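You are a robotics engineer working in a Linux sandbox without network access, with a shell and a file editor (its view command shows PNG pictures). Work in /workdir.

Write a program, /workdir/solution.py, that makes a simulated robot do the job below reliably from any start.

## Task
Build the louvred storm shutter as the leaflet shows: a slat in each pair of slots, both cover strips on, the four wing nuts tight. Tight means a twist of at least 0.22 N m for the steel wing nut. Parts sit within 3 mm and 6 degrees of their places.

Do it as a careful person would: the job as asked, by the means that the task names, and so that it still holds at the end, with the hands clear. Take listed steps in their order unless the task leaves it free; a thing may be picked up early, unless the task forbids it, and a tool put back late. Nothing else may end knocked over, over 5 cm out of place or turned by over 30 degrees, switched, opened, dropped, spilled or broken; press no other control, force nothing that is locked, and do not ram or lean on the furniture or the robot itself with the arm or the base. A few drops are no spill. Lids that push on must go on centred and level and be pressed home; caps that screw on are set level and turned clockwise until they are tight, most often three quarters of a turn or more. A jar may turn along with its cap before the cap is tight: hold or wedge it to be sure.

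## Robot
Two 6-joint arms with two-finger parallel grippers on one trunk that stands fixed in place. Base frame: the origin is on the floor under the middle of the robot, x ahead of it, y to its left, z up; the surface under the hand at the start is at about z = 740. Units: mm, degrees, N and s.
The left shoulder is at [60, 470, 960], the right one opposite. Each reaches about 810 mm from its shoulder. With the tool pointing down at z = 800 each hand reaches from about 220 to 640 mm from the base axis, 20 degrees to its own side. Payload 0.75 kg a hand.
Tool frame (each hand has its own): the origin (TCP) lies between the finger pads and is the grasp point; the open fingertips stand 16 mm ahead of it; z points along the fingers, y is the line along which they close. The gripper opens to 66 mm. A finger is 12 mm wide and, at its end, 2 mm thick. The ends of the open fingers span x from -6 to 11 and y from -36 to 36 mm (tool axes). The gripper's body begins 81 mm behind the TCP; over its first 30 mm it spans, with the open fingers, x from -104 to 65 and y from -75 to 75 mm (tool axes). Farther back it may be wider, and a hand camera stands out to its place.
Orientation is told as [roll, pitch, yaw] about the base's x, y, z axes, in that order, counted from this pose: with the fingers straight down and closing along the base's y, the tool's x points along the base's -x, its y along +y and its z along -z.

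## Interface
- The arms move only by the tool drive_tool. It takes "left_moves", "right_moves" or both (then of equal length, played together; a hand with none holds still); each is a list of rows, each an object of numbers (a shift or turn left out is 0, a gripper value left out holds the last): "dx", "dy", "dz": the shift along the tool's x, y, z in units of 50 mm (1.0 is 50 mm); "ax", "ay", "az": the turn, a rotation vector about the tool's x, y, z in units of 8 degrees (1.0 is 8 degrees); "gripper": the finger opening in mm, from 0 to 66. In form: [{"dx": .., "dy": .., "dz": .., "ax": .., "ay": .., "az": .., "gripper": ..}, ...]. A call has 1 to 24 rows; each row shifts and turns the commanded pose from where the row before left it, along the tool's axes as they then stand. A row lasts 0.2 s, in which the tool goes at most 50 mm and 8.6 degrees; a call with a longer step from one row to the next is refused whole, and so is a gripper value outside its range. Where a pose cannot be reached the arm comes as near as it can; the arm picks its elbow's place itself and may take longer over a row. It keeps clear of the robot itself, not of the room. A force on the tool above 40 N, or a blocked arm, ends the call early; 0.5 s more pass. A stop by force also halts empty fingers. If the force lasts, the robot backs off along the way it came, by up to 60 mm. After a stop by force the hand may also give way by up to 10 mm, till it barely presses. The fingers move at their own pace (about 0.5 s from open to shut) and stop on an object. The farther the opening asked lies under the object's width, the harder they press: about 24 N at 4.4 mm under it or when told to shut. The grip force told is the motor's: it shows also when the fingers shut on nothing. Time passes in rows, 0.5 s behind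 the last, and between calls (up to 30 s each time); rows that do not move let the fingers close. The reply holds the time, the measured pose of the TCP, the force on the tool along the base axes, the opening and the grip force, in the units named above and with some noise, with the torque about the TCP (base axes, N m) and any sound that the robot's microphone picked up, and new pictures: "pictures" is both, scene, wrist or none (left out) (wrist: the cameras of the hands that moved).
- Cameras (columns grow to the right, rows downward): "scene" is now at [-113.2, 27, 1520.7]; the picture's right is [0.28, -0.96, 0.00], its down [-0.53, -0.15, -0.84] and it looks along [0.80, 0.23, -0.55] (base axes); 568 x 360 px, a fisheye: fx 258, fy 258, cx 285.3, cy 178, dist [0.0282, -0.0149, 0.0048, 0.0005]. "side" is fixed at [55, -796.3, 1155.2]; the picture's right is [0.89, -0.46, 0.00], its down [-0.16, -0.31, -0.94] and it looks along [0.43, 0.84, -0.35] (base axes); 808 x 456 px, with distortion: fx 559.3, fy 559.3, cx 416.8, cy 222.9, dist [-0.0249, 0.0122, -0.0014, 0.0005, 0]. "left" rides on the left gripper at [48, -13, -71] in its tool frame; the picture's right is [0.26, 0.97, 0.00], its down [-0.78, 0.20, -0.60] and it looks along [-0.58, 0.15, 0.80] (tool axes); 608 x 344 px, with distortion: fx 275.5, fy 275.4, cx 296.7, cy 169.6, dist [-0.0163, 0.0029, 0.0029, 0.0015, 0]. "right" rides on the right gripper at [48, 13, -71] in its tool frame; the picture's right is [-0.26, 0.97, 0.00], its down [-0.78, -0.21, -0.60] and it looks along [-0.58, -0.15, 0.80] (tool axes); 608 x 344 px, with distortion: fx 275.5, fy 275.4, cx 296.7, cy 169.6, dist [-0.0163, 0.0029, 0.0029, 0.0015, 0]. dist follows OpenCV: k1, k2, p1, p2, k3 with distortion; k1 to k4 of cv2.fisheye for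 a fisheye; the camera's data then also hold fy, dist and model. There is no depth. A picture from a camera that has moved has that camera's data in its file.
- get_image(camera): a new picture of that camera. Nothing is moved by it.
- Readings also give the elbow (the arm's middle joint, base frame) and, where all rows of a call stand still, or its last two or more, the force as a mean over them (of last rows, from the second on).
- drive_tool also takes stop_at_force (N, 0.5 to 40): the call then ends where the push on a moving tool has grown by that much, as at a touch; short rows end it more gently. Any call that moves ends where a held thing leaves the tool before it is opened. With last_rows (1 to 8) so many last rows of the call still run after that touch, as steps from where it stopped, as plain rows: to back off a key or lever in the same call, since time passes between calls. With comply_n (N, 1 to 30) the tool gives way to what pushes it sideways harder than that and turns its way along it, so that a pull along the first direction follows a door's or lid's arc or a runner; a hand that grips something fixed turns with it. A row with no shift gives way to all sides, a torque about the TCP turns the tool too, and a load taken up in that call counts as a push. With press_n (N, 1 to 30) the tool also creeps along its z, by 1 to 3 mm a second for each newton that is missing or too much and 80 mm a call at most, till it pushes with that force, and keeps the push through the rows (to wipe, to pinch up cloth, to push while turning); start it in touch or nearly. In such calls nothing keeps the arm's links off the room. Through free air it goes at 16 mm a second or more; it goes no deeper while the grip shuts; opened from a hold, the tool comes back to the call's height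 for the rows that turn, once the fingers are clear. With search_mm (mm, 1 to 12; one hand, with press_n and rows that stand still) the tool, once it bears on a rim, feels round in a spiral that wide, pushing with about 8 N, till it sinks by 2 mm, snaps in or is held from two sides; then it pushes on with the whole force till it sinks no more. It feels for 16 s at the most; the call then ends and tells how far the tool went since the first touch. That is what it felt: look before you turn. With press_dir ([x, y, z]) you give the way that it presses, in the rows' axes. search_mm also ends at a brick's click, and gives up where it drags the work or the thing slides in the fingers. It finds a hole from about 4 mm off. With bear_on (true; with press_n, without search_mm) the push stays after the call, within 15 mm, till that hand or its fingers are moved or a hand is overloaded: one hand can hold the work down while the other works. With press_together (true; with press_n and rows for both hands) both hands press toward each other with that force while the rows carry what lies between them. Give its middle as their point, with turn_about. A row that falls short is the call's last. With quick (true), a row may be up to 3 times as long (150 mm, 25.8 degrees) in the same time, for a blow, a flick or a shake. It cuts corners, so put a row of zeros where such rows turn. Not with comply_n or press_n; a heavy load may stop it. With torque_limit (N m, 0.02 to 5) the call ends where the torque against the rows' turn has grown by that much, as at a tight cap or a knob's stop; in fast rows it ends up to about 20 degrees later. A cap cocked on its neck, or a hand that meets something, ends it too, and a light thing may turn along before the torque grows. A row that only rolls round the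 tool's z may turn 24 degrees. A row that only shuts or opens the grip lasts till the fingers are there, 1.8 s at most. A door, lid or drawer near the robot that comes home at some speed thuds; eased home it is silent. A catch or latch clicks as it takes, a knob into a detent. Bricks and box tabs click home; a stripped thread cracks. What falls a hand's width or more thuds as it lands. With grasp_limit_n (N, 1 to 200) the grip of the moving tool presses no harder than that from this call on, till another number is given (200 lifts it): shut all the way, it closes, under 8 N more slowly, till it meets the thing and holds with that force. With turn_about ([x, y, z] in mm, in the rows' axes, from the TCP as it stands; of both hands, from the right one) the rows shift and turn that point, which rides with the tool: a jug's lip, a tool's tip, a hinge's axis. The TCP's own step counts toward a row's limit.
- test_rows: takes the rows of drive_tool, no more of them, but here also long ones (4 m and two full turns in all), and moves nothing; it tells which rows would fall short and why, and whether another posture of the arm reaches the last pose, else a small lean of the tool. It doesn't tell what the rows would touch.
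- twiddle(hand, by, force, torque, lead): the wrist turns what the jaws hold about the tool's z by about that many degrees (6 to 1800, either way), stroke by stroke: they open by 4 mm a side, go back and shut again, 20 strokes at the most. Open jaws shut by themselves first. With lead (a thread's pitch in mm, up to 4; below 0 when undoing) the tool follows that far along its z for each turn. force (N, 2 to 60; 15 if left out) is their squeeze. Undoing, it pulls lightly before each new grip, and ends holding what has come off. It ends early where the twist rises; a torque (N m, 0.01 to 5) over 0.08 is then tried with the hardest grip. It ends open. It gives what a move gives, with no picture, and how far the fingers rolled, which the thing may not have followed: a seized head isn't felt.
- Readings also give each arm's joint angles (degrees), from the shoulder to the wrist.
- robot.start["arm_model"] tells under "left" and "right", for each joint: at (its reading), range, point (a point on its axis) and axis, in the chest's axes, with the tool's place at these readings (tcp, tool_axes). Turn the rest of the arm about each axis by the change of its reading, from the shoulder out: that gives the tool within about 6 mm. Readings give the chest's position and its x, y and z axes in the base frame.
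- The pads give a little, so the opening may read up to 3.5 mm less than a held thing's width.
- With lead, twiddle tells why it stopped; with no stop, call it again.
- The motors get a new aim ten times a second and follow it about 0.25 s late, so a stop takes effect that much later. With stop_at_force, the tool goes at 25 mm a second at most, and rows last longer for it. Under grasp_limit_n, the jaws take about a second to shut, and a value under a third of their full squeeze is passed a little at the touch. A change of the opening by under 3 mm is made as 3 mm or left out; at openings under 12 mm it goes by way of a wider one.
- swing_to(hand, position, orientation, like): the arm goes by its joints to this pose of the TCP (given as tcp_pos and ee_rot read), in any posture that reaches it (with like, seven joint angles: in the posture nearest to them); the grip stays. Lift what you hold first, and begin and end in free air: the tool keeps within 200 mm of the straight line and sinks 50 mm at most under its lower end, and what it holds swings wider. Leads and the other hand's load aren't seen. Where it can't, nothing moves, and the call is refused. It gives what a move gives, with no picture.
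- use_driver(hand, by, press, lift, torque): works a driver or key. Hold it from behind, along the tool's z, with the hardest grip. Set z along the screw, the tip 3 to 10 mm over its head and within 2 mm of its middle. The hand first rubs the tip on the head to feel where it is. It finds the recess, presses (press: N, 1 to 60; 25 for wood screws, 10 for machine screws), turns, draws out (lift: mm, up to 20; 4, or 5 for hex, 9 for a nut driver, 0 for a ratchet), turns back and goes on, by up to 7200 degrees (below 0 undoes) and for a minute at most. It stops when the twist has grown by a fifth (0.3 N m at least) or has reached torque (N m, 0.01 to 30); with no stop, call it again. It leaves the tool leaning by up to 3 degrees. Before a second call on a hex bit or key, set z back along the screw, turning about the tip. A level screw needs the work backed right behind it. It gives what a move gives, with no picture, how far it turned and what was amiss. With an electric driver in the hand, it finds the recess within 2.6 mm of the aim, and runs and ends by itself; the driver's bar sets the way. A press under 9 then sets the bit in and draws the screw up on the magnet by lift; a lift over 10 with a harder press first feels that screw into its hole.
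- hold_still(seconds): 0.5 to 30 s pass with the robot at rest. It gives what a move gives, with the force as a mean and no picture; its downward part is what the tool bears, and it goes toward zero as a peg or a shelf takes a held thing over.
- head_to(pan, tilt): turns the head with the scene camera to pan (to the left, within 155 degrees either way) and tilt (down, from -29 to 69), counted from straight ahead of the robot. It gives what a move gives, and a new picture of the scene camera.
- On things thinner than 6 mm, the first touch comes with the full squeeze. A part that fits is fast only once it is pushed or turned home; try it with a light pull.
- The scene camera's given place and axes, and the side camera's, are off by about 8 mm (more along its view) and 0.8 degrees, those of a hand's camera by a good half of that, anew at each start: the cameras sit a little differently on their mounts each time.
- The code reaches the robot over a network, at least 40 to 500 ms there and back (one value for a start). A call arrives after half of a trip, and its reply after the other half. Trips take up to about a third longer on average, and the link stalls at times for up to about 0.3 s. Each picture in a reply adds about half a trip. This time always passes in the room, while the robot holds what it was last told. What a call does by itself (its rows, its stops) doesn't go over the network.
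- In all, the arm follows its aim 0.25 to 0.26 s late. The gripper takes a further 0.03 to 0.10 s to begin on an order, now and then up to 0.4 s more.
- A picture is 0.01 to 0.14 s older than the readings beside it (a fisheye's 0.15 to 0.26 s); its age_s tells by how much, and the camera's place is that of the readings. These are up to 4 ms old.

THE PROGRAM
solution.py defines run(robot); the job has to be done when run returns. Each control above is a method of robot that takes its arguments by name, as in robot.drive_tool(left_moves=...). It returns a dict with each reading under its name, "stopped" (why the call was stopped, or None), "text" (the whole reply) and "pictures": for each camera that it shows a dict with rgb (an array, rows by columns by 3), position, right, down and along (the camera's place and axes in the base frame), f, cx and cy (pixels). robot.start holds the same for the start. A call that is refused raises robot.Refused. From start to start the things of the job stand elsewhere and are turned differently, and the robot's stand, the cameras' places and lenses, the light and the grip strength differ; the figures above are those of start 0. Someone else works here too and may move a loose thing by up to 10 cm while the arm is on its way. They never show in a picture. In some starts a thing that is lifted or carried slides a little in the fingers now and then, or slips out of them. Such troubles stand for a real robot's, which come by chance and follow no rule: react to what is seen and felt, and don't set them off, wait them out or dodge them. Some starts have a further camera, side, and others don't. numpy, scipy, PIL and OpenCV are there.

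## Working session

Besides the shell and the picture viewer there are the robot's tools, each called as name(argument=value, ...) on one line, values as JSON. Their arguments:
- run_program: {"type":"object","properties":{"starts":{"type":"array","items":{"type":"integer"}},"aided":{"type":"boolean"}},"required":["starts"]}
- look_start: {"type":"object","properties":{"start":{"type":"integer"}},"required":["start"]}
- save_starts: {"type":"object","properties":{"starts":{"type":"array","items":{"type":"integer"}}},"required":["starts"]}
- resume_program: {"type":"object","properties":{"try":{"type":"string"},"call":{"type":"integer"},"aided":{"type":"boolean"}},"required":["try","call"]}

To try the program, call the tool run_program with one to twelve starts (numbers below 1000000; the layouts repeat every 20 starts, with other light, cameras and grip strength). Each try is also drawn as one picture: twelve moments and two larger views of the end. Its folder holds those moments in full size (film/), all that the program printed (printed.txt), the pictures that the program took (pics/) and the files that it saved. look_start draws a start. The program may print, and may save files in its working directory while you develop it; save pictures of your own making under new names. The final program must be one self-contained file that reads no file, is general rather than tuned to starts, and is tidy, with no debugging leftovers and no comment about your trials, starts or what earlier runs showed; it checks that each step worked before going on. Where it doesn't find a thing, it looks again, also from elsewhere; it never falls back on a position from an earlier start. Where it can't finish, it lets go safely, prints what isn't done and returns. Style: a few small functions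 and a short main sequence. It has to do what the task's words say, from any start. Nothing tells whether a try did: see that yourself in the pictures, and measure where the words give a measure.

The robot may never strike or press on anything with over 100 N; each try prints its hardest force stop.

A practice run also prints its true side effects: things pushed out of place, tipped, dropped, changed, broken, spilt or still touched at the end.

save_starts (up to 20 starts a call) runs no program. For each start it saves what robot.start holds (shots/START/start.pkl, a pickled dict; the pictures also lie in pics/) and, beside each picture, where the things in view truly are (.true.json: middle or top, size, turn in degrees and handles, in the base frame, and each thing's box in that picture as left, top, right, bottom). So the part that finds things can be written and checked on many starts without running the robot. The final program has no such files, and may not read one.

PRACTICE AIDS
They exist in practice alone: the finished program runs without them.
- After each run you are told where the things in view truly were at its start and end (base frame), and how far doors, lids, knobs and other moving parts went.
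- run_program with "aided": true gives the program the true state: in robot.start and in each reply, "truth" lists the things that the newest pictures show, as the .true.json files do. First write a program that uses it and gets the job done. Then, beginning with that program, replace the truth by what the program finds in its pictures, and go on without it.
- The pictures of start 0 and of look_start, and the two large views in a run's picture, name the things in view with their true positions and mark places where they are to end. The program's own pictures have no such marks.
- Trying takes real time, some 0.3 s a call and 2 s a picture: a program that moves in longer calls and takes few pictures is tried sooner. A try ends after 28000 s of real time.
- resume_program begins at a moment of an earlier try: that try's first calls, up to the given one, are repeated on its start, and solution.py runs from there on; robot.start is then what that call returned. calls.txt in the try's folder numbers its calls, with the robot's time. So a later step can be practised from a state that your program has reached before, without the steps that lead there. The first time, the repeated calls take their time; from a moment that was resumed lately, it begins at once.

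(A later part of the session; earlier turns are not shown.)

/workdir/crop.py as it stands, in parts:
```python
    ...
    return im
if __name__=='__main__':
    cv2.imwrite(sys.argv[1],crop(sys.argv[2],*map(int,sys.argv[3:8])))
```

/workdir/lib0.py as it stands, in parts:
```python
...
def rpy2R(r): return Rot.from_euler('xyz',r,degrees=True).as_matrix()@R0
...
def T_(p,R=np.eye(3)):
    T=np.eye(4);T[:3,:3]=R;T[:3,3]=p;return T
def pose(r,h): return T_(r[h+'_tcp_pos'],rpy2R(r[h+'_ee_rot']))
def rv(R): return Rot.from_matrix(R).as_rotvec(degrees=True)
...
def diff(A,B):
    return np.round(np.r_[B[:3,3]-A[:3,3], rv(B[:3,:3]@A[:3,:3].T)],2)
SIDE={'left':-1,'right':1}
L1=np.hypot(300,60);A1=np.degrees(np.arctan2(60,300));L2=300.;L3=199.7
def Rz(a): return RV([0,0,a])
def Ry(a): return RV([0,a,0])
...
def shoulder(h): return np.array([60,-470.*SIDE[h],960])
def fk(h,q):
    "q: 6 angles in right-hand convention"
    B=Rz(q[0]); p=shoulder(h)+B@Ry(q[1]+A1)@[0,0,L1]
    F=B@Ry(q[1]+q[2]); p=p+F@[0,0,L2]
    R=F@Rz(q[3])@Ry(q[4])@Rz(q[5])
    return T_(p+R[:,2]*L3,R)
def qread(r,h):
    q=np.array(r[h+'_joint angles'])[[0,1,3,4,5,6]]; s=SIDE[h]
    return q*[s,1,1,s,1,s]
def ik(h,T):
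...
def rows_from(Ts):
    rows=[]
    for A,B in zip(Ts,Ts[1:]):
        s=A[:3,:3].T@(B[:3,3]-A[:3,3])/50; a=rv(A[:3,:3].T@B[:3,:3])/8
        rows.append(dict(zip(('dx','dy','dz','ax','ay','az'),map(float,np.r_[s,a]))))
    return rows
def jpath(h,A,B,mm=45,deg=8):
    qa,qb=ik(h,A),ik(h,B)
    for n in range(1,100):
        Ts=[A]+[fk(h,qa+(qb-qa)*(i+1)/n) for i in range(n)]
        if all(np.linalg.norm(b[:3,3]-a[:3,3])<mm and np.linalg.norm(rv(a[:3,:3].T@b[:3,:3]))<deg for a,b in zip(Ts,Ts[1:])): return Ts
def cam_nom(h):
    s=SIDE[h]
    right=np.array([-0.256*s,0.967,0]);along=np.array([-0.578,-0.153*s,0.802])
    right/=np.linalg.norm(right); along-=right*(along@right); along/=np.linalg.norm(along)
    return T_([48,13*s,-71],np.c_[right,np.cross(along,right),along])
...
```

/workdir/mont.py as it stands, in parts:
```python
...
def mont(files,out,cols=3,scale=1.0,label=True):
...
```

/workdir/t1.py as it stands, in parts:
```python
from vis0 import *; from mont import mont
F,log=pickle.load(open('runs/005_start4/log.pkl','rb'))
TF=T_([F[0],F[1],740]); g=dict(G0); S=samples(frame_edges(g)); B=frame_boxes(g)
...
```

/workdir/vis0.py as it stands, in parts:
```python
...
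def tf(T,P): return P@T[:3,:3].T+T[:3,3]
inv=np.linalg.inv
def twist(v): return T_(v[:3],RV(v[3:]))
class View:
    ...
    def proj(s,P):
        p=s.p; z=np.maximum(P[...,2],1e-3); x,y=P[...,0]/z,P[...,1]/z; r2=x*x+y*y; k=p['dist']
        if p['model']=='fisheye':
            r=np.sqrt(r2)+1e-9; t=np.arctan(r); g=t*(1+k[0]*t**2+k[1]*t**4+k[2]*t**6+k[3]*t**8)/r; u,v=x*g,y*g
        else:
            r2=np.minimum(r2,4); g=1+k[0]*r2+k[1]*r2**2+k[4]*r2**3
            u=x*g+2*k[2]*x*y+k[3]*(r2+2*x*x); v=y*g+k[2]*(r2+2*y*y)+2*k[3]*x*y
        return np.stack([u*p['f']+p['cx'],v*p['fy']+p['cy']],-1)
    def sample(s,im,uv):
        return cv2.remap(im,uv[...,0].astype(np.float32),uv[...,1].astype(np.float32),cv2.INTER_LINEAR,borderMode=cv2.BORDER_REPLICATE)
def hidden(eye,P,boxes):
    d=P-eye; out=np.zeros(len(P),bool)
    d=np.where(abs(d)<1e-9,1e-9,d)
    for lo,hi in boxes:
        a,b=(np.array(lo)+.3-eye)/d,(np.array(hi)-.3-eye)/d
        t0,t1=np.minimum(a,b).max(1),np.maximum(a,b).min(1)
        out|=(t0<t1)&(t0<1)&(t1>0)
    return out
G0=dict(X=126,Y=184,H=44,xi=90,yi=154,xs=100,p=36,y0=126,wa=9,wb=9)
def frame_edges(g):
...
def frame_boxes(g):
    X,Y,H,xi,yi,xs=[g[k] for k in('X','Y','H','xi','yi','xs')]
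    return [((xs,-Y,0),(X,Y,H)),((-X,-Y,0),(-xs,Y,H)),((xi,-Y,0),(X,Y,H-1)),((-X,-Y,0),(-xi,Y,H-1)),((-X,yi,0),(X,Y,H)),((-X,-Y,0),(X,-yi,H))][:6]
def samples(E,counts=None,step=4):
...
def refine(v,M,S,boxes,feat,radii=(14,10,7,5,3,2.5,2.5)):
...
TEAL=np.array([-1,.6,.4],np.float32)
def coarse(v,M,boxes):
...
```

View /workdir/v/a.png

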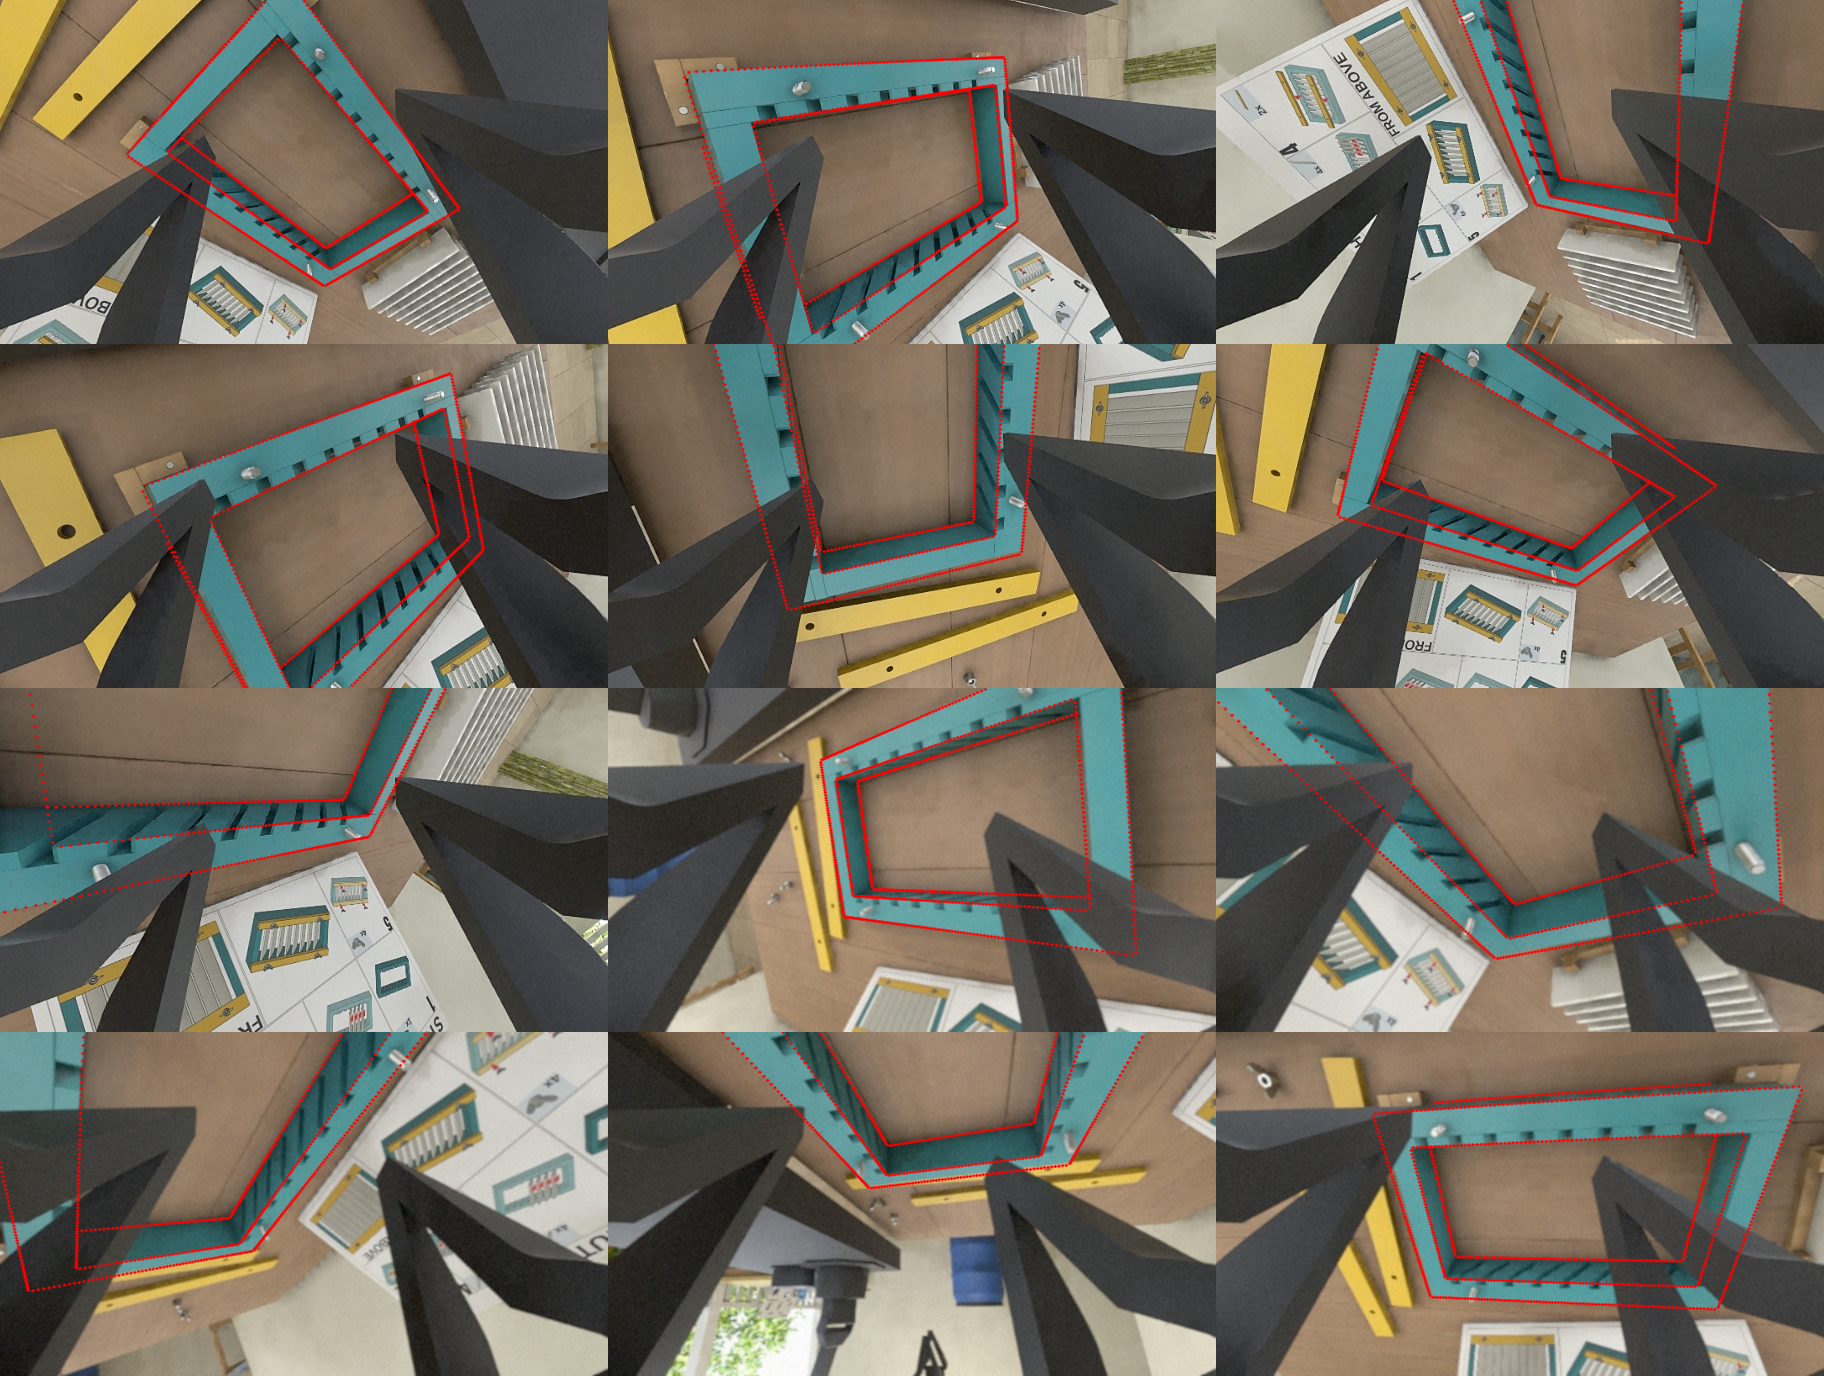

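```bash
cd /workdir; cat > t2.py <<'E'
from vis0 import *; from mont import mont
import sys
data=[]
for run in('005_start4','005_start0'):
    F,log=pickle.load(open(f'runs/{run}/log.pkl','rb'))
    TF=T_([F[0],F[1],740])
    for h,Bc,r,p in log: data.append([run,h,TF,View(p),None,r,Bc])
def geomfit(g,keys,iters=3):
  for it in range(iters):
    S=samples(frame_edges(g)); B=frame_boxes(g)
    dP={k:(samples(frame_edges({**g,k:g[k]+.01}),S['cn'])['P']-S['P'])/.01 for k in keys}
    A=np.zeros((len(keys),)*2); b=np.zeros(len(keys)); mds=[]
    for d in data:
        v=d[3]
        if d[4] is None: M,q,md,det=refine(v,coarse(v,inv(v.T)@d[2],B),S,B,TEAL)
        else: M,q,md,det=refine(v,d[4],S,B,TEAL,(4,2.5,2))
        d[4]=M; d[7:]=[q,md,det]; mds.append(md)
        if q<.55: continue
        idx,m,n,w,r,_=det; P=S['P'][idx]
        res=lambda M,P:((v.proj(tf(M,P))-m)*n).sum(1)
        J=np.stack([(res(twist(e*.01)@M,P)-r)/.01 for e in np.eye(6)]+[(res(M,P+dP[k][idx]*.01)-r)/.01 for k in keys],1)
        W=w/(1+(r/.8)**2)**2; Hs=J.T@(J*W[:,None]); gr=J.T@(W*r)
        Ki=np.linalg.inv(Hs[:6,:6]+1e-4*np.eye(6))
        A+=Hs[6:,6:]-Hs[6:,:6]@Ki@Hs[:6,6:]; b+=gr[6:]-Hs[6:,:6]@Ki@gr[:6]
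    for k,x in zip(keys,-np.linalg.solve(A,b)): g[k]=round(g[k]+x,2)
    print(g,np.median(mds))
  return g
if __name__=='__main__':
  g=geomfit(dict(G0),['H','xi','yi','X'])
  def rect(P,normal,name):
    acc=0;ws=0
    for d in data:
        if d[7]<.7: continue
        v=d[3];M=d[4];eye=inv(M)[:3,3];Q=P.reshape(-1,3); e=eye-Q; dist=np.linalg.norm(e,axis=1)
        Pc=tf(M,Q);uv=v.proj(Pc)
        ok=(Pc[:,2]>20)&(abs(Pc[:,0])<1.3*Pc[:,2])&(abs(Pc[:,1])<Pc[:,2])&(uv[:,0]>1)&(uv[:,0]<v.w-2)&(uv[:,1]>1)&(uv[:,1]<v.h-2)&~hidden(eye,Q,frame_boxes(g))
        uv=uv.reshape(*P.shape[:2],2)
        w=(ok*((e@normal/dist).clip(0)*(150/dist))**4).reshape(P.shape[:2])*(v.sample(v.dark,uv)==0)
        acc=acc+v.sample(v.p['rgb'].astype(np.float32),uv)*w[...,None];ws=ws+w
    return (255*(acc/(ws[...,None]+1e-9)/200).clip(0,1)**.8).astype(np.uint8)[...,::-1]
  ys=np.arange(190,-190,-.2)
  out=[]
  for s in (1,-1):
    Y,X=np.meshgrid(ys,np.arange(130,82,-.2)*s); out.append(rect(np.stack([X,Y,X*0+g['H']],-1),np.array([0,0,1]),'top'))
    Y,Z=np.meshgrid(ys,np.arange(48,-2,-.2)); out.append(rect(np.stack([Y*0+s*(g['xi']-.01),Y,Z],-1),np.array([-s,0,0]),'in'))
  im=np.ascontiguousarray(np.vstack(out)); cv2.imwrite('v/rect.png',im)
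  for y in range(-180,181,20):
    cv2.line(im,((190-y)*5,0),((190-y)*5,10),(0,0,255));cv2.putText(im,str(y),((190-y)*5-10,24),0,.4,(0,0,255))
  cv2.imwrite('v/a.png',im)
E
time python3 t2.py
```

```text
{'X': np.float64(125.65), 'Y': 184, 'H': np.float64(43.41), 'xi': np.float64(89.74), 'yi': np.float64(154.44), 'xs': 100, 'p': 36, 'y0': 126, 'wa': 9, 'wb': 9} 0.20207372334794305
{'X': np.float64(125.47), 'Y': 184, 'H': np.float64(43.2), 'xi': np.float64(89.59), 'yi': np.float64(154.94), 'xs': 100, 'p': 36, 'y0': 126, 'wa': 9, 'wb': 9} 0.1568575130662973
{'X': np.float64(125.43), 'Y': 184, 'H': np.float64(43.12), 'xi': np.float64(89.54), 'yi': np.float64(155.59), 'xs': 100, 'p': 36, 'y0': 126, 'wa': 9, 'wb': 9} 0.15721920425087643
real	3m41.849s
user	5m17.632s
sys	0m4.709s
```

View /workdir/v/a.png

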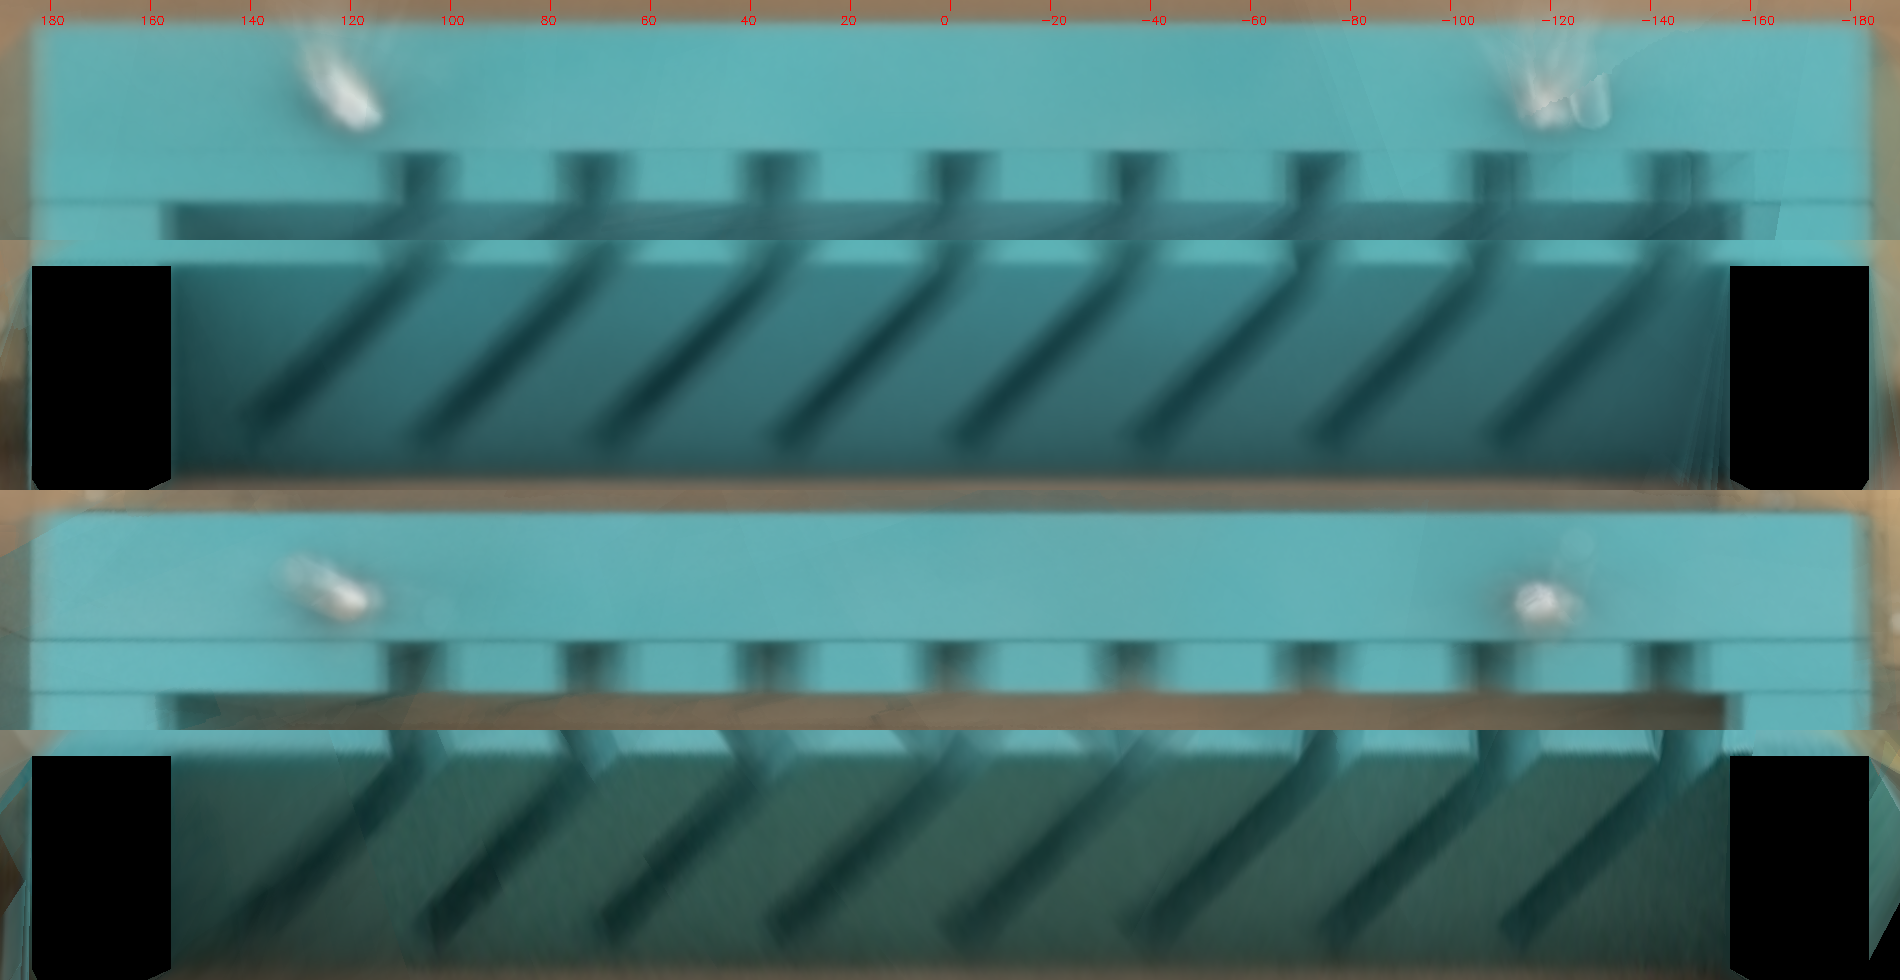

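```bash
cd /workdir; export OMP_NUM_THREADS=1 OPENBLAS_NUM_THREADS=1; cat > t3.py <<'E'
from t2 import *
g=dict(G0,yi=158,H=43.3,notch=1,y0=106,wa=0,wb=17); g['y0']=114
g=geomfit(g,['H','xi','yi','X','xs','y0','wb','p'],5)
pickle.dump((g,[(d[0],d[1],d[2],d[4],d[5],d[6],d[7],d[8],d[9][5] if d[9] else None,d[3].T) for d in data]),open('fits.pkl','wb'))
def rect(P,normal,best=6):
    L=[]
    for d in data:
        if d[7]<.6: continue
        v=d[3];M=d[4];eye=inv(M)[:3,3];Q=P[::20,::20].reshape(-1,3); e=eye-Q; dist=np.linalg.norm(e,axis=1)
        Pc=tf(M,Q);uv=v.proj(Pc)
        ok=(Pc[:,2]>20)&(abs(Pc[:,0])<1.3*Pc[:,2])&(abs(Pc[:,1])<Pc[:,2])&(uv[:,0]>1)&(uv[:,0]<v.w-2)&(uv[:,1]>1)&(uv[:,1]<v.h-2)&~hidden(eye,Q,frame_boxes(g))
        ok&=v.sample(v.dark,uv[None])[0]==0
        L.append(((ok*(e@normal/dist).clip(0)/dist).mean()*(ok.mean()>.9),d))
    L.sort(key=lambda x:-x[0]); out=[]
    for _,d in L[:best]:
        v=d[3]; im=cv2.remap(v.p['rgb'],*np.moveaxis(v.proj(tf(d[4],P)).astype(np.float32),-1,0),cv2.INTER_CUBIC)
        out.append((255*(im/170).clip(0,1)**.7).astype(np.uint8)[...,::-1])
    return out
out=[]
for s,yc in((1,-10),(-1,-10),(1,-82)):
    Y,Z=np.meshgrid(np.arange(yc+50,yc-5,-.125),np.arange(48,-2,-.125))
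    for im in rect(np.stack([Y*0+s*(g['xi']-.01),Y,Z],-1),np.array([-s,0,0]),4):
        im=np.ascontiguousarray(im)
        for y in range(0,55,10):
            cv2.line(im,(y*8,0),(y*8,400),(0,0,255));cv2.putText(im,str(50-10-y),(y*8+2,12),0,.4,(0,0,255))
        for z in range(0,48,10):
            cv2.line(im,(0,(48-z)*8),(440,(48-z)*8),(0,0,255));cv2.putText(im,str(z),(2,(48-z)*8),0,.4,(0,0,255))
        out.append(im)
mont(out,'v/a.png',4)
E
time python3 t3.py | sed 's/np.float64//g'
```

```text
{'X': (125.97), 'Y': 184, 'H': (43.31), 'xi': (89.94), 'yi': (158.1), 'xs': (100.22), 'p': (35.98), 'y0': (113.55), 'wa': 0, 'wb': (15.39), 'notch': 1} 0.15142080994891918
{'X': (125.97), 'Y': 184, 'H': (43.32), 'xi': (89.93), 'yi': (158.13), 'xs': (100.29), 'p': (35.95), 'y0': (113.24), 'wa': 0, 'wb': (13.92), 'notch': 1} 0.13627407846032047
{'X': (125.95), 'Y': 184, 'H': (43.33), 'xi': (89.92), 'yi': (158.14), 'xs': (100.28), 'p': (35.96), 'y0': (113.25), 'wa': 0, 'wb': (13.38), 'notch': 1} 0.13869321708552093
{'X': (125.94), 'Y': 184, 'H': (43.33), 'xi': (89.91), 'yi': (158.15), 'xs': (100.26), 'p': (35.98), 'y0': (113.29), 'wa': 0, 'wb': (13.12), 'notch': 1} 0.13353554816597873
{'X': (125.94), 'Y': 184, 'H': (43.33), 'xi': (89.91), 'yi': (158.15), 'xs': (100.26), 'p': (35.99), 'y0': (113.27), 'wa': 0, 'wb': (12.96), 'notch': 1} 0.13080980574075168
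real	0m20.896s
user	0m20.281s
sys	0m0.604s
```

View /workdir/v/a.png

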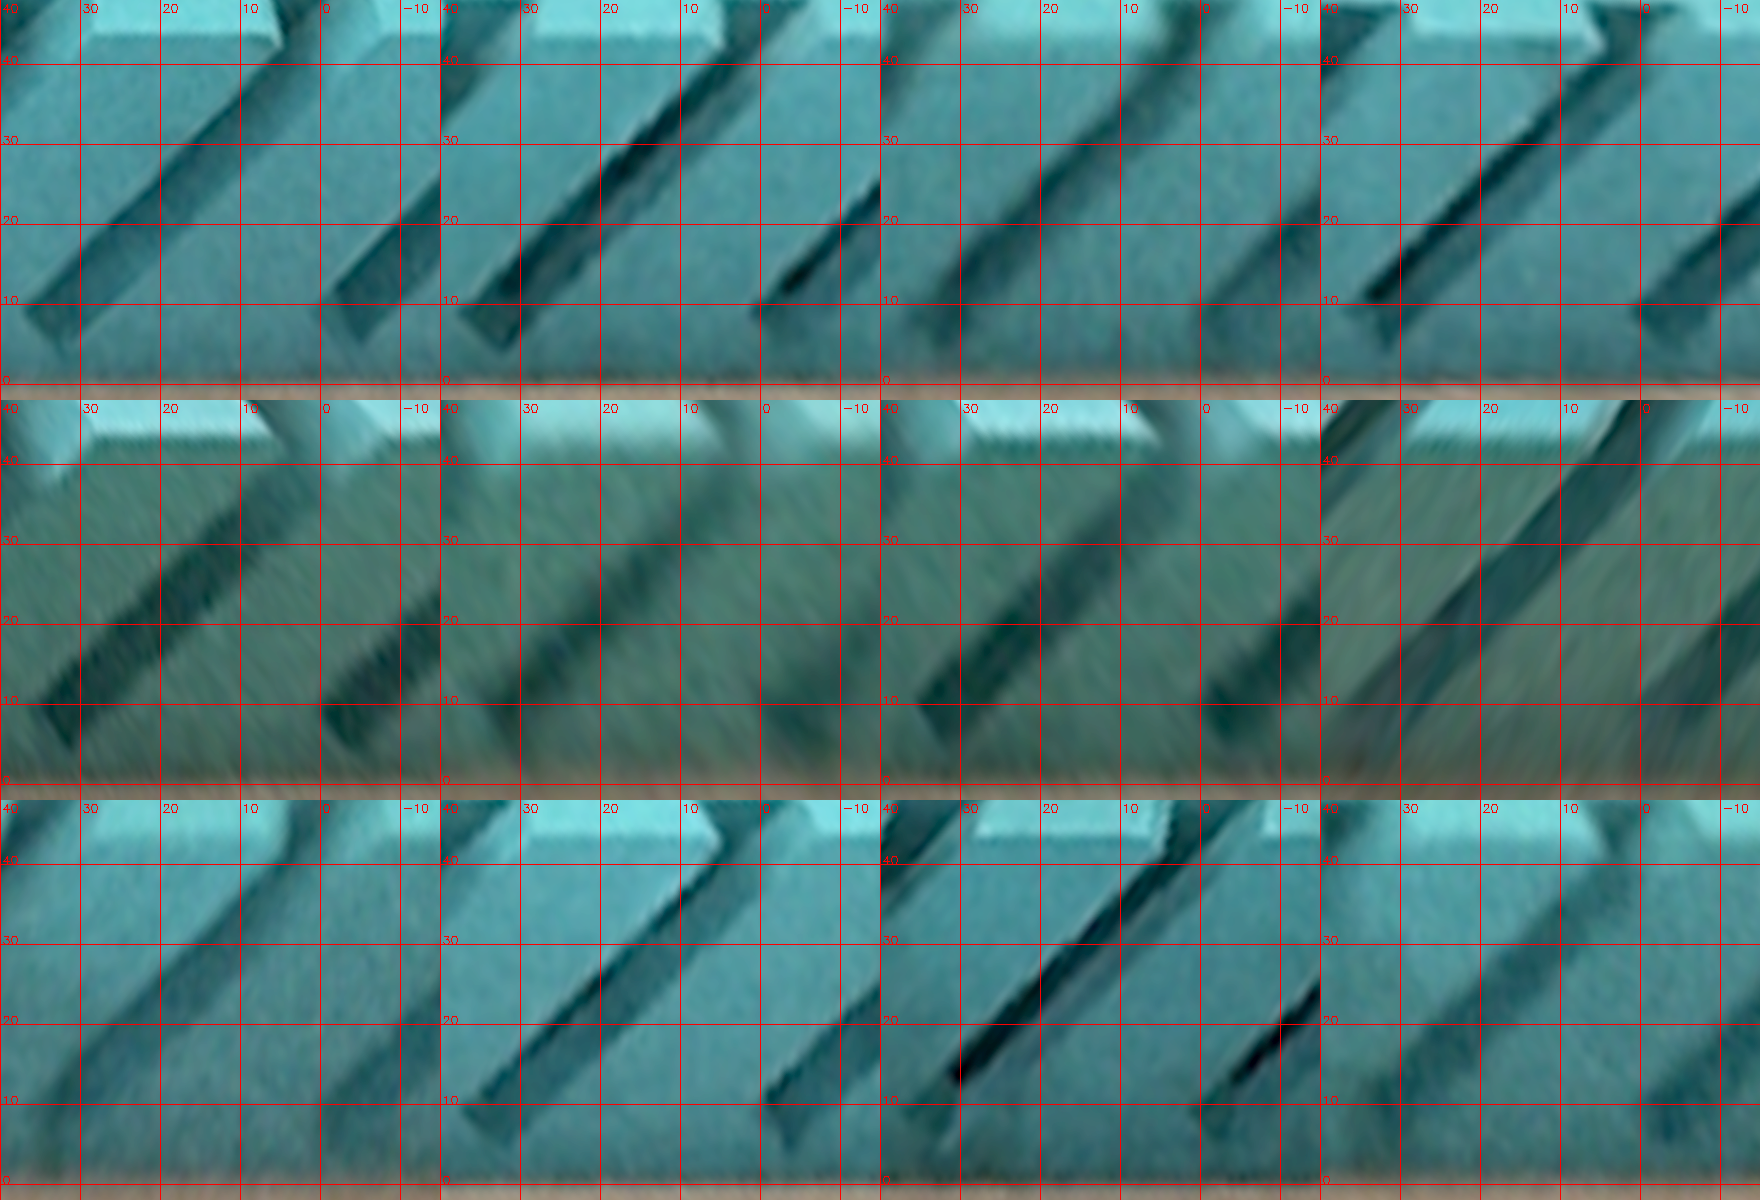

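```bash
cd /workdir; export OMP_NUM_THREADS=1 OPENBLAS_NUM_THREADS=1; cat > t4.py <<'E'
from vis0 import *
from scipy.optimize import least_squares
g,D=pickle.load(open('fits.pkl','rb'))
def tw_of(T): return np.r_[T[:3,3],rv(T[:3,:3])]
def grav(h,q):
    "rough gravity torque on joints (N m) by point masses"
    def U(q):
        B=Rz(q[0]); e=B@Ry(q[1]+A1)@[0,0,L1]; F=B@Ry(q[1]+q[2]); w=e+F@[0,0,L2]; R=F@Rz(q[3])@Ry(q[4])@Rz(q[5])
        return 9.81e-3*(.8*.75*e[2]+.75*(e[2]+.55*(w[2]-e[2]))+.85*(w+R@[8,0,85])[2])
    return np.array([-(U(q+e*.01)-U(q))/np.radians(.01) for e in np.eye(6)])
if __name__=='__main__':
 for run in('005_start4','005_start0'):
  for h in('right','left'):
    L=[d for d in D if d[0]==run and d[1]==h and d[6]>.65]
    Q=[ik(h,pose(d[4],h)) for d in L]; G=[grav(h,q) for q in Q]
    Cn=inv(pose(L[0][4],h))@L[0][9]
    Cn=cam_nom(h)
    Ws=[np.linalg.cholesky(inv(inv(d[8]/(.5**2)+1e-6*np.eye(6))+np.diag([.3]*3+[.1]*3)**2)).T for d in L]
    def err(x):
        out=[]
        for d,q,t in zip(L,Q,G):
            C=twist(x[18:24])@T_(-shoulder(h)*0)@fk(h,q+x[:6]+x[6:12]*t+x[24:30]*np.tanh(t/.05))@twist(x[12:18])@Cn
            out.append(tw_of(inv(C)@d[2]@inv(d[3])))
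        return np.array(out)
    for name,mask in(('off+mount',[1]*6+[0]*6+[1]*6+[0]*12),('+sag',[1]*18+[0]*12),('+base',[1]*24+[0]*6),('+sign',[1]*18+[0]*6+[1]*6)):
        mask=np.array(mask,bool)
        def f(y):
            x=np.zeros(30);x[mask]=y
            return np.r_[np.concatenate([W@e for W,e in zip(Ws,err(x))]),y*.1]
        s=least_squares(f,np.zeros(mask.sum()),loss='soft_l1'); x=np.zeros(30);x[mask]=s.x
        e=err(x); print(run,h,len(L),name,round(s.cost),'medabs',np.median(abs(e),0))
        if name!='off+mount': print('    ',x[:6],x[6:12],x[12:18],x[18:24] if name=='+base' else x[24:])
E
time python3 t4.py
```

```text
005_start4 right 53 off+mount 357 medabs [0.74 0.89 0.44 0.2  0.15 0.09]
005_start4 right 53 +sag 306 medabs [0.85 0.77 0.37 0.18 0.13 0.09]
     [-0.97 -0.81  0.19  3.32 -0.11  0.36] [ 0.    0.04  0.07  0.02 -0.35  6.95] [-0.72 -2.02  0.88  0.03 -0.51  0.36] [0. 0. 0. 0. 0. 0.]
005_start4 right 53 +base 62 medabs [0.37 0.21 0.22 0.04 0.05 0.03]
     [-0.51 -0.06 -0.34  3.11  0.19  0.41] [ 0.    0.01 -0.03  0.06  0.05 -0.08] [-1.23 -1.59  1.79  0.13 -0.43  0.4 ] [-0.24  2.23  1.06  0.31  0.1  -0.39]
005_start4 right 53 +sign 305 medabs [0.81 0.74 0.4  0.21 0.13 0.1 ]
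     [-0.97 -0.41  0.12  3.32 -0.13  0.36] [-0.    0.04  0.06  0.19 -0.06  3.85] [-0.7  -1.98  0.87  0.03 -0.51  0.36] [-0.   -0.41  0.12 -0.06 -0.06  0.19]
005_start4 left 53 off+mount 422 medabs [1.08 0.61 0.46 0.2  0.2  0.14]
005_start4 left 53 +sag 384 medabs [0.91 0.74 0.23 0.17 0.19 0.14]
     [ 1.34  0.34  0.   -2.29  1.32  0.11] [ 0.   -0.05 -0.03 -0.33  0.07 -1.22] [-4.55  4.23 -0.66 -0.01  0.05  0.12] [0. 0. 0. 0. 0. 0.]
005_start4 left 53 +base 135 medabs [0.26 0.27 0.14 0.04 0.05 0.04]
     [ 1.56 -0.12  0.46 -2.23  1.14 -0.21] [-0.    0.01 -0.01  0.04 -0.01 -0.05] [-4.37  3.77 -0.77 -0.05 -0.05 -0.2 ] [-0.02 -2.19  2.46 -0.32 -0.08 -0.88]
005_start4 left 53 +sign 381 medabs [0.9  0.75 0.22 0.17 0.22 0.12]
     [ 1.34  0.17  0.01 -2.29  1.33  0.11] [ -0.    -0.05  -0.04  -0.34   0.44 -16.73] [-4.58  4.24 -0.66 -0.02  0.04  0.12] [ 0.    0.17  0.01  0.01 -0.09  0.9 ]
005_start0 right 53 off+mount 191 medabs [0.37 0.47 0.19 0.06 0.05 0.05]
005_start0 right 53 +sag 189 medabs [0.37 0.43 0.22 0.07 0.06 0.05]
     [-0.72 -0.33  0.67  1.66 -0.04  1.1 ] [-0.    0.   -0.04 -0.08 -0.04  0.28] [ 7.15 -0.93 -3.3  -0.31  0.29  1.13] [0. 0. 0. 0. 0. 0.]
005_start0 right 53 +base 153 medabs [0.35 0.22 0.19 0.03 0.05 0.03]
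     [-0.82 -0.33  0.74  1.65 -0.01  1.2 ] [-0.    0.01 -0.07 -0.04  0.02 -0.17] [ 7.17 -0.68 -3.13 -0.3   0.25  1.21] [ 0.25 -0.82 -0.14  0.05 -0.06  0.31]
005_start0 right 53 +sign 189 medabs [0.35 0.42 0.22 0.07 0.06 0.05]
     [-0.72 -0.17  0.33  1.66 -0.04  1.11] [-0.    0.   -0.04 -0.01  0.03 -0.58] [ 7.15 -0.91 -3.3  -0.31  0.29  1.13] [-0.   -0.17  0.33 -0.02 -0.02  0.05]
005_start0 left 53 off+mount 221 medabs [0.65 0.62 0.33 0.13 0.09 0.1 ]
005_start0 left 53 +sag 208 medabs [0.65 0.58 0.31 0.12 0.12 0.1 ]
     [-1.17  0.51 -0.05  3.16 -0.13  0.79] [-0.   -0.03 -0.06 -0.04  0.   -0.24] [-1.29 -0.81  2.63 -0.39  0.1   0.8 ] [0. 0. 0. 0. 0. 0.]
005_start0 left 53 +base 62 medabs [0.24 0.3  0.15 0.04 0.03 0.03]
     [-0.84 -0.02  0.14  3.07 -0.12  0.91] [ 0.   -0.   -0.05 -0.08 -0.03  0.34] [-1.16 -0.47  1.91 -0.29  0.12  0.91] [ 0.08  1.35 -3.36  0.24 -0.07 -0.06]
005_start0 left 53 +sign 207 medabs [0.66 0.58 0.31 0.12 0.12 0.09]
     [-1.17  0.25 -0.02  3.16 -0.13  0.79] [ 0.   -0.03 -0.06  0.04  0.07 10.33] [-1.29 -0.81  2.63 -0.38  0.1   0.79] [ 0.    0.26 -0.02 -0.03 -0.01 -0.62]
real	0m29.480s
user	0m29.404s
sys	0m0.048s
```

```bash
cd /workdir; export OMP_NUM_THREADS=1 OPENBLAS_NUM_THREADS=1; cat > t5.py <<'E'
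from t4 import *
from scipy.optimize import least_squares
# FK constants
import lib0
for run in('005_start4','005_start0'):
  for h in('right','left'):
    L=[d for d in D if d[0]==run and d[1]==h]
    E=np.array([ik(h,pose(d[4],h))-qread(d[4],h) for d in L]); print(run,h,'ik-read',E.mean(0),E.std(0))
    Qc=np.array([ik(h,d[5]) for d in L]); Qr=np.array([ik(h,pose(d[4],h)) for d in L]); G=np.array([grav(h,q) for q in Qc])
    dq=np.diff(Qc,axis=0)[12:]; e=(Qr-Qc)[13:]; G=G[13:]
    for j in range(6):
        s=np.tanh(dq[:,j]/1.); A=np.c_[np.ones(len(s)),G[:,j],s,s*abs(G[:,j])] if j in(1,2,4) else np.c_[np.ones(len(s)),s]
        x=np.linalg.lstsq(A,e[:,j],rcond=None)[0]; print('   ',j,np.round(x,3),'res',round((e[:,j]-A@x).std(),2),'tau',G[:,j].min().round(1),G[:,j].max().round(1))
E
python3 t5.py
```

```text
005_start4 right ik-read [ 0.   -0.1   0.13  0.01 -0.05  0.03] [0.04 0.07 0.09 0.07 0.07 0.08]
    0 [-0.04 -0.17] res 0.23 tau -0.0 0.0
    1 [-0.95  0.18 -0.43 -0.04] res 0.22 tau 2.9 9.7
    2 [-0.05 -0.03 -0.42  0.06] res 0.48 tau 2.9 4.0
    3 [0.22 0.06] res 0.41 tau -0.4 0.5
    4 [ 0.19  0.18 -0.06  0.33] res 0.28 tau -0.3 0.5
    5 [-0.24 -0.16] res 0.4 tau -0.0 0.0
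005_start4 left ik-read [-0.   -0.09  0.12  0.01 -0.03 -0.05] [0.04 0.05 0.07 0.07 0.05 0.08]
    0 [-0.01 -0.25] res 0.22 tau -0.0 0.0
    1 [-0.88  0.22 -0.52 -0.01] res 0.25 tau 1.7 10.0
    2 [ 0.85 -0.36 -1.44  0.36] res 0.48 tau 2.4 3.9
    3 [ 0.28 -0.14] res 0.32 tau -0.4 0.5
    4 [ 0.34  0.69 -0.25  1.22] res 0.35 tau -0.4 0.4
    5 [ 0.03 -0.41] res 0.33 tau -0.0 0.0
005_start0 right ik-read [ 0.01 -0.1   0.13 -0.01 -0.05  0.06] [0.04 0.04 0.08 0.07 0.07 0.07]
    0 [-0.06 -0.13] res 0.17 tau -0.0 0.0
    1 [-1.63  0.2  -0.66 -0.01] res 0.28 tau 3.6 10.4
    2 [ 0.72 -0.1  -1.06  0.2 ] res 0.4 tau 3.1 4.2
    3 [0.26 0.04] res 0.39 tau -0.4 0.5
    4 [ 0.07 -0.11 -0.1   0.36] res 0.22 tau -0.2 0.4
    5 [-0.25 -0.26] res 0.4 tau -0.0 0.0
005_start0 left ik-read [-0.01 -0.1   0.12  0.03 -0.04 -0.07] [0.03 0.05 0.07 0.06 0.07 0.08]
    0 [-0.18 -0.17] res 0.17 tau -0.0 0.0
    1 [-0.41  0.14 -0.44 -0.03] res 0.12 tau 0.3 9.2
    2 [-0.08  0.07 -1.49  0.36] res 0.25 tau 2.7 4.0
    3 [ 0.58 -0.11] res 0.31 tau -0.5 0.4
    4 [ 0.11 -0.28 -0.13 -0.27] res 0.23 tau -0.4 0.4
    5 [-0.35 -0.3 ] res 0.33 tau -0.0 0.0
```

```bash
cd /workdir; export OMP_NUM_THREADS=1 OPENBLAS_NUM_THREADS=1; cat > t6.py <<'E'
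from t4 import *
import lib0
def f(x):
    lib0.A1,lib0.L1,lib0.L2,lib0.L3=x[:4]
    return np.concatenate([diff(fk(d[1],qread(d[4],d[1])),pose(d[4],d[1]))[:3]*0+(fk(d[1],qread(d[4],d[1]))-pose(d[4],d[1]))[:3,3] for d in D])
s=least_squares(f,[11.3,305.9,300,199.7]); print(np.round(s.x,3).tolist(),s.fun.std())
E
python3 t6.py
sed -i 's/^L1=.*/L1=305.85;A1=11.227;L2=300.;L3=199.7/' lib0.py
cat > solution.py <<'E'
import sys, os
sys.path.insert(0,'/workdir')
from lib0 import *
np.set_printoptions(suppress=True,linewidth=150,precision=2)
BAND=np.array([.22,.55,.3,.15,.2,.3])
def run(robot):
    log=[]
    r=robot.start
    rng=np.random.default_rng(1)
    cmd={h:pose(r,h) for h in('left','right')}
    def send(h,Ts):
        rows=rows_from([cmd[h]]+Ts)
        for i in range(0,len(rows),24): r=robot.drive_tool(**{h+'_moves':rows[i:i+24]})
        cmd[h]=Ts[-1]; return r
    for h in('right','left'):
      for n in range(18):
        while 1:
            B=T_([rng.uniform(330,480),-SIDE[h]*rng.uniform(50,300),rng.uniform(900,950)],rpy2R([rng.uniform(-20,45),rng.uniform(-30,10),rng.uniform(-30,30)]))
            qt=ik(h,B)
            if qt is not None and qt[2]>25 and 25<qt[4]<120: break
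        s=np.sign(qt-ik(h,cmd[h]))
        r=send(h,jpath(h,cmd[h],B)[1:]); q=ik(h,pose(r,h)); c=qt.copy()
        mode=n%3; rec=[(c.copy(),q,pose(r,h))]
        mid=c-q-BAND*s; boost=np.zeros(6)
        for it in range(8):
            e=qt-q
            if mode==0:
                act=abs(e)>[.06,.06,.1,.15,.15,.15]; s=np.sign(e)
                c=np.where(act,qt+mid+(BAND+boost)*s,q+mid)
                r=send(h,[fk(h,c)]); q2=ik(h,pose(r,h)); mv=(q2-q)*s>.1
                mid=np.where(act&mv,.3*mid+.7*(c-q2-BAND*s),mid); boost=np.where(act&~mv,boost+.1,0); q=q2
            elif mode==1:
                if it: c=c+.8*e
                s=np.array([1,-1,1,1,1,1.])
                r=send(h,[fk(h,c-s*(2*BAND+.5)*k) for k in(1,1,.66,.33,0)]); q=ik(h,pose(r,h))
            else:
                if it: c=c+.8*e
                s=np.array([1,-1,1,1,1,1.])
                r=send(h,[fk(h,c-s*(BAND+.3)*k) for k in(2,-1.6,1.3,-1,.8,-.6,.4,-.2,0)]); q=ik(h,pose(r,h))
            rec.append((c.copy(),q,pose(r,h)))
        log.append((h,mode,B,qt,rec))
    pickle.dump(log,open('log.pkl','wb'))
E
```

```text
[11.221, 305.848, 300.058, 199.705] 0.2834359197967353
```

run_program(starts=[4])

```text
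start 4: the program ran to its end; ended at 524 s after 324 calls; force stops 0; side effects: none; picture: runs/006_start4/film.png
truly, at the start (base frame, mm): white louvre slat middle [364.0, 506.0, 772.0], turned -80.0 degrees; white louvre slat middle [368.0, 479.0, 772.0], turned -80.0 degrees; white louvre slat middle [373.0, 452.0, 772.0], turned -80.0 degrees; white louvre slat middle [378.0, 426.0, 772.0], turned -80.0 degrees; white louvre slat middle [383.0, 399.0, 772.0], turned -80.0 degrees; white louvre slat middle [388.0, 373.0, 772.0], turned -80.0 degrees; white louvre slat middle [393.0, 346.0, 772.0], turned -80.0 degrees; white louvre slat middle [397.0, 320.0, 772.0], turned -80.0 degrees; yellow cover strip middle [393.0, -199.0, 746.0], turned -5.0 degrees; yellow cover strip middle [474.0, -282.0, 746.0], turned 3.0 degrees; steel wing nut middle [509.0, -443.0, 750.0], turned -49.0 degrees; steel wing nut middle [475.0, -368.0, 750.0], turned 113.0 degrees; steel wing nut middle [227.0, -375.0, 750.0], turned -100.0 degrees; steel wing nut middle [223.0, -282.0, 750.0], turned -170.0 degrees; teal shutter frame middle [390.0, 50.0, 772.0], turned -90.0 degrees; wooden slat holder middle [381.0, 413.0, 751.0], turned -80.0 degrees
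truly, at the end (base frame, mm): white louvre slat middle [364.0, 506.0, 772.0], turned -80.0 degrees; white louvre slat middle [368.0, 479.0, 772.0], turned -80.0 degrees; white louvre slat middle [373.0, 452.0, 772.0], turned -80.0 degrees; white louvre slat middle [378.0, 426.0, 772.0], turned -80.0 degrees; white louvre slat middle [383.0, 399.0, 772.0], turned -80.0 degrees; white louvre slat middle [388.0, 373.0, 772.0], turned -80.0 degrees; white louvre slat middle [393.0, 346.0, 772.0], turned -80.0 degrees; white louvre slat middle [397.0, 320.0, 772.0], turned -80.0 degrees; yellow cover strip middle [393.0, -199.0, 746.0], turned -5.0 degrees; yellow cover strip middle [474.0, -282.0, 746.0], turned 3.0 degrees; steel wing nut middle [509.0, -443.0, 750.0], turned -49.0 degrees; steel wing nut middle [475.0, -368.0, 750.0], turned 113.0 degrees; steel wing nut middle [227.0, -375.0, 750.0], turned -100.0 degrees; steel wing nut middle [223.0, -282.0, 750.0], turned -170.0 degrees; teal shutter frame middle [390.0, 50.0, 772.0], turned -90.0 degrees; wooden slat holder middle [381.0, 413.0, 751.0], turned -80.0 degrees
```

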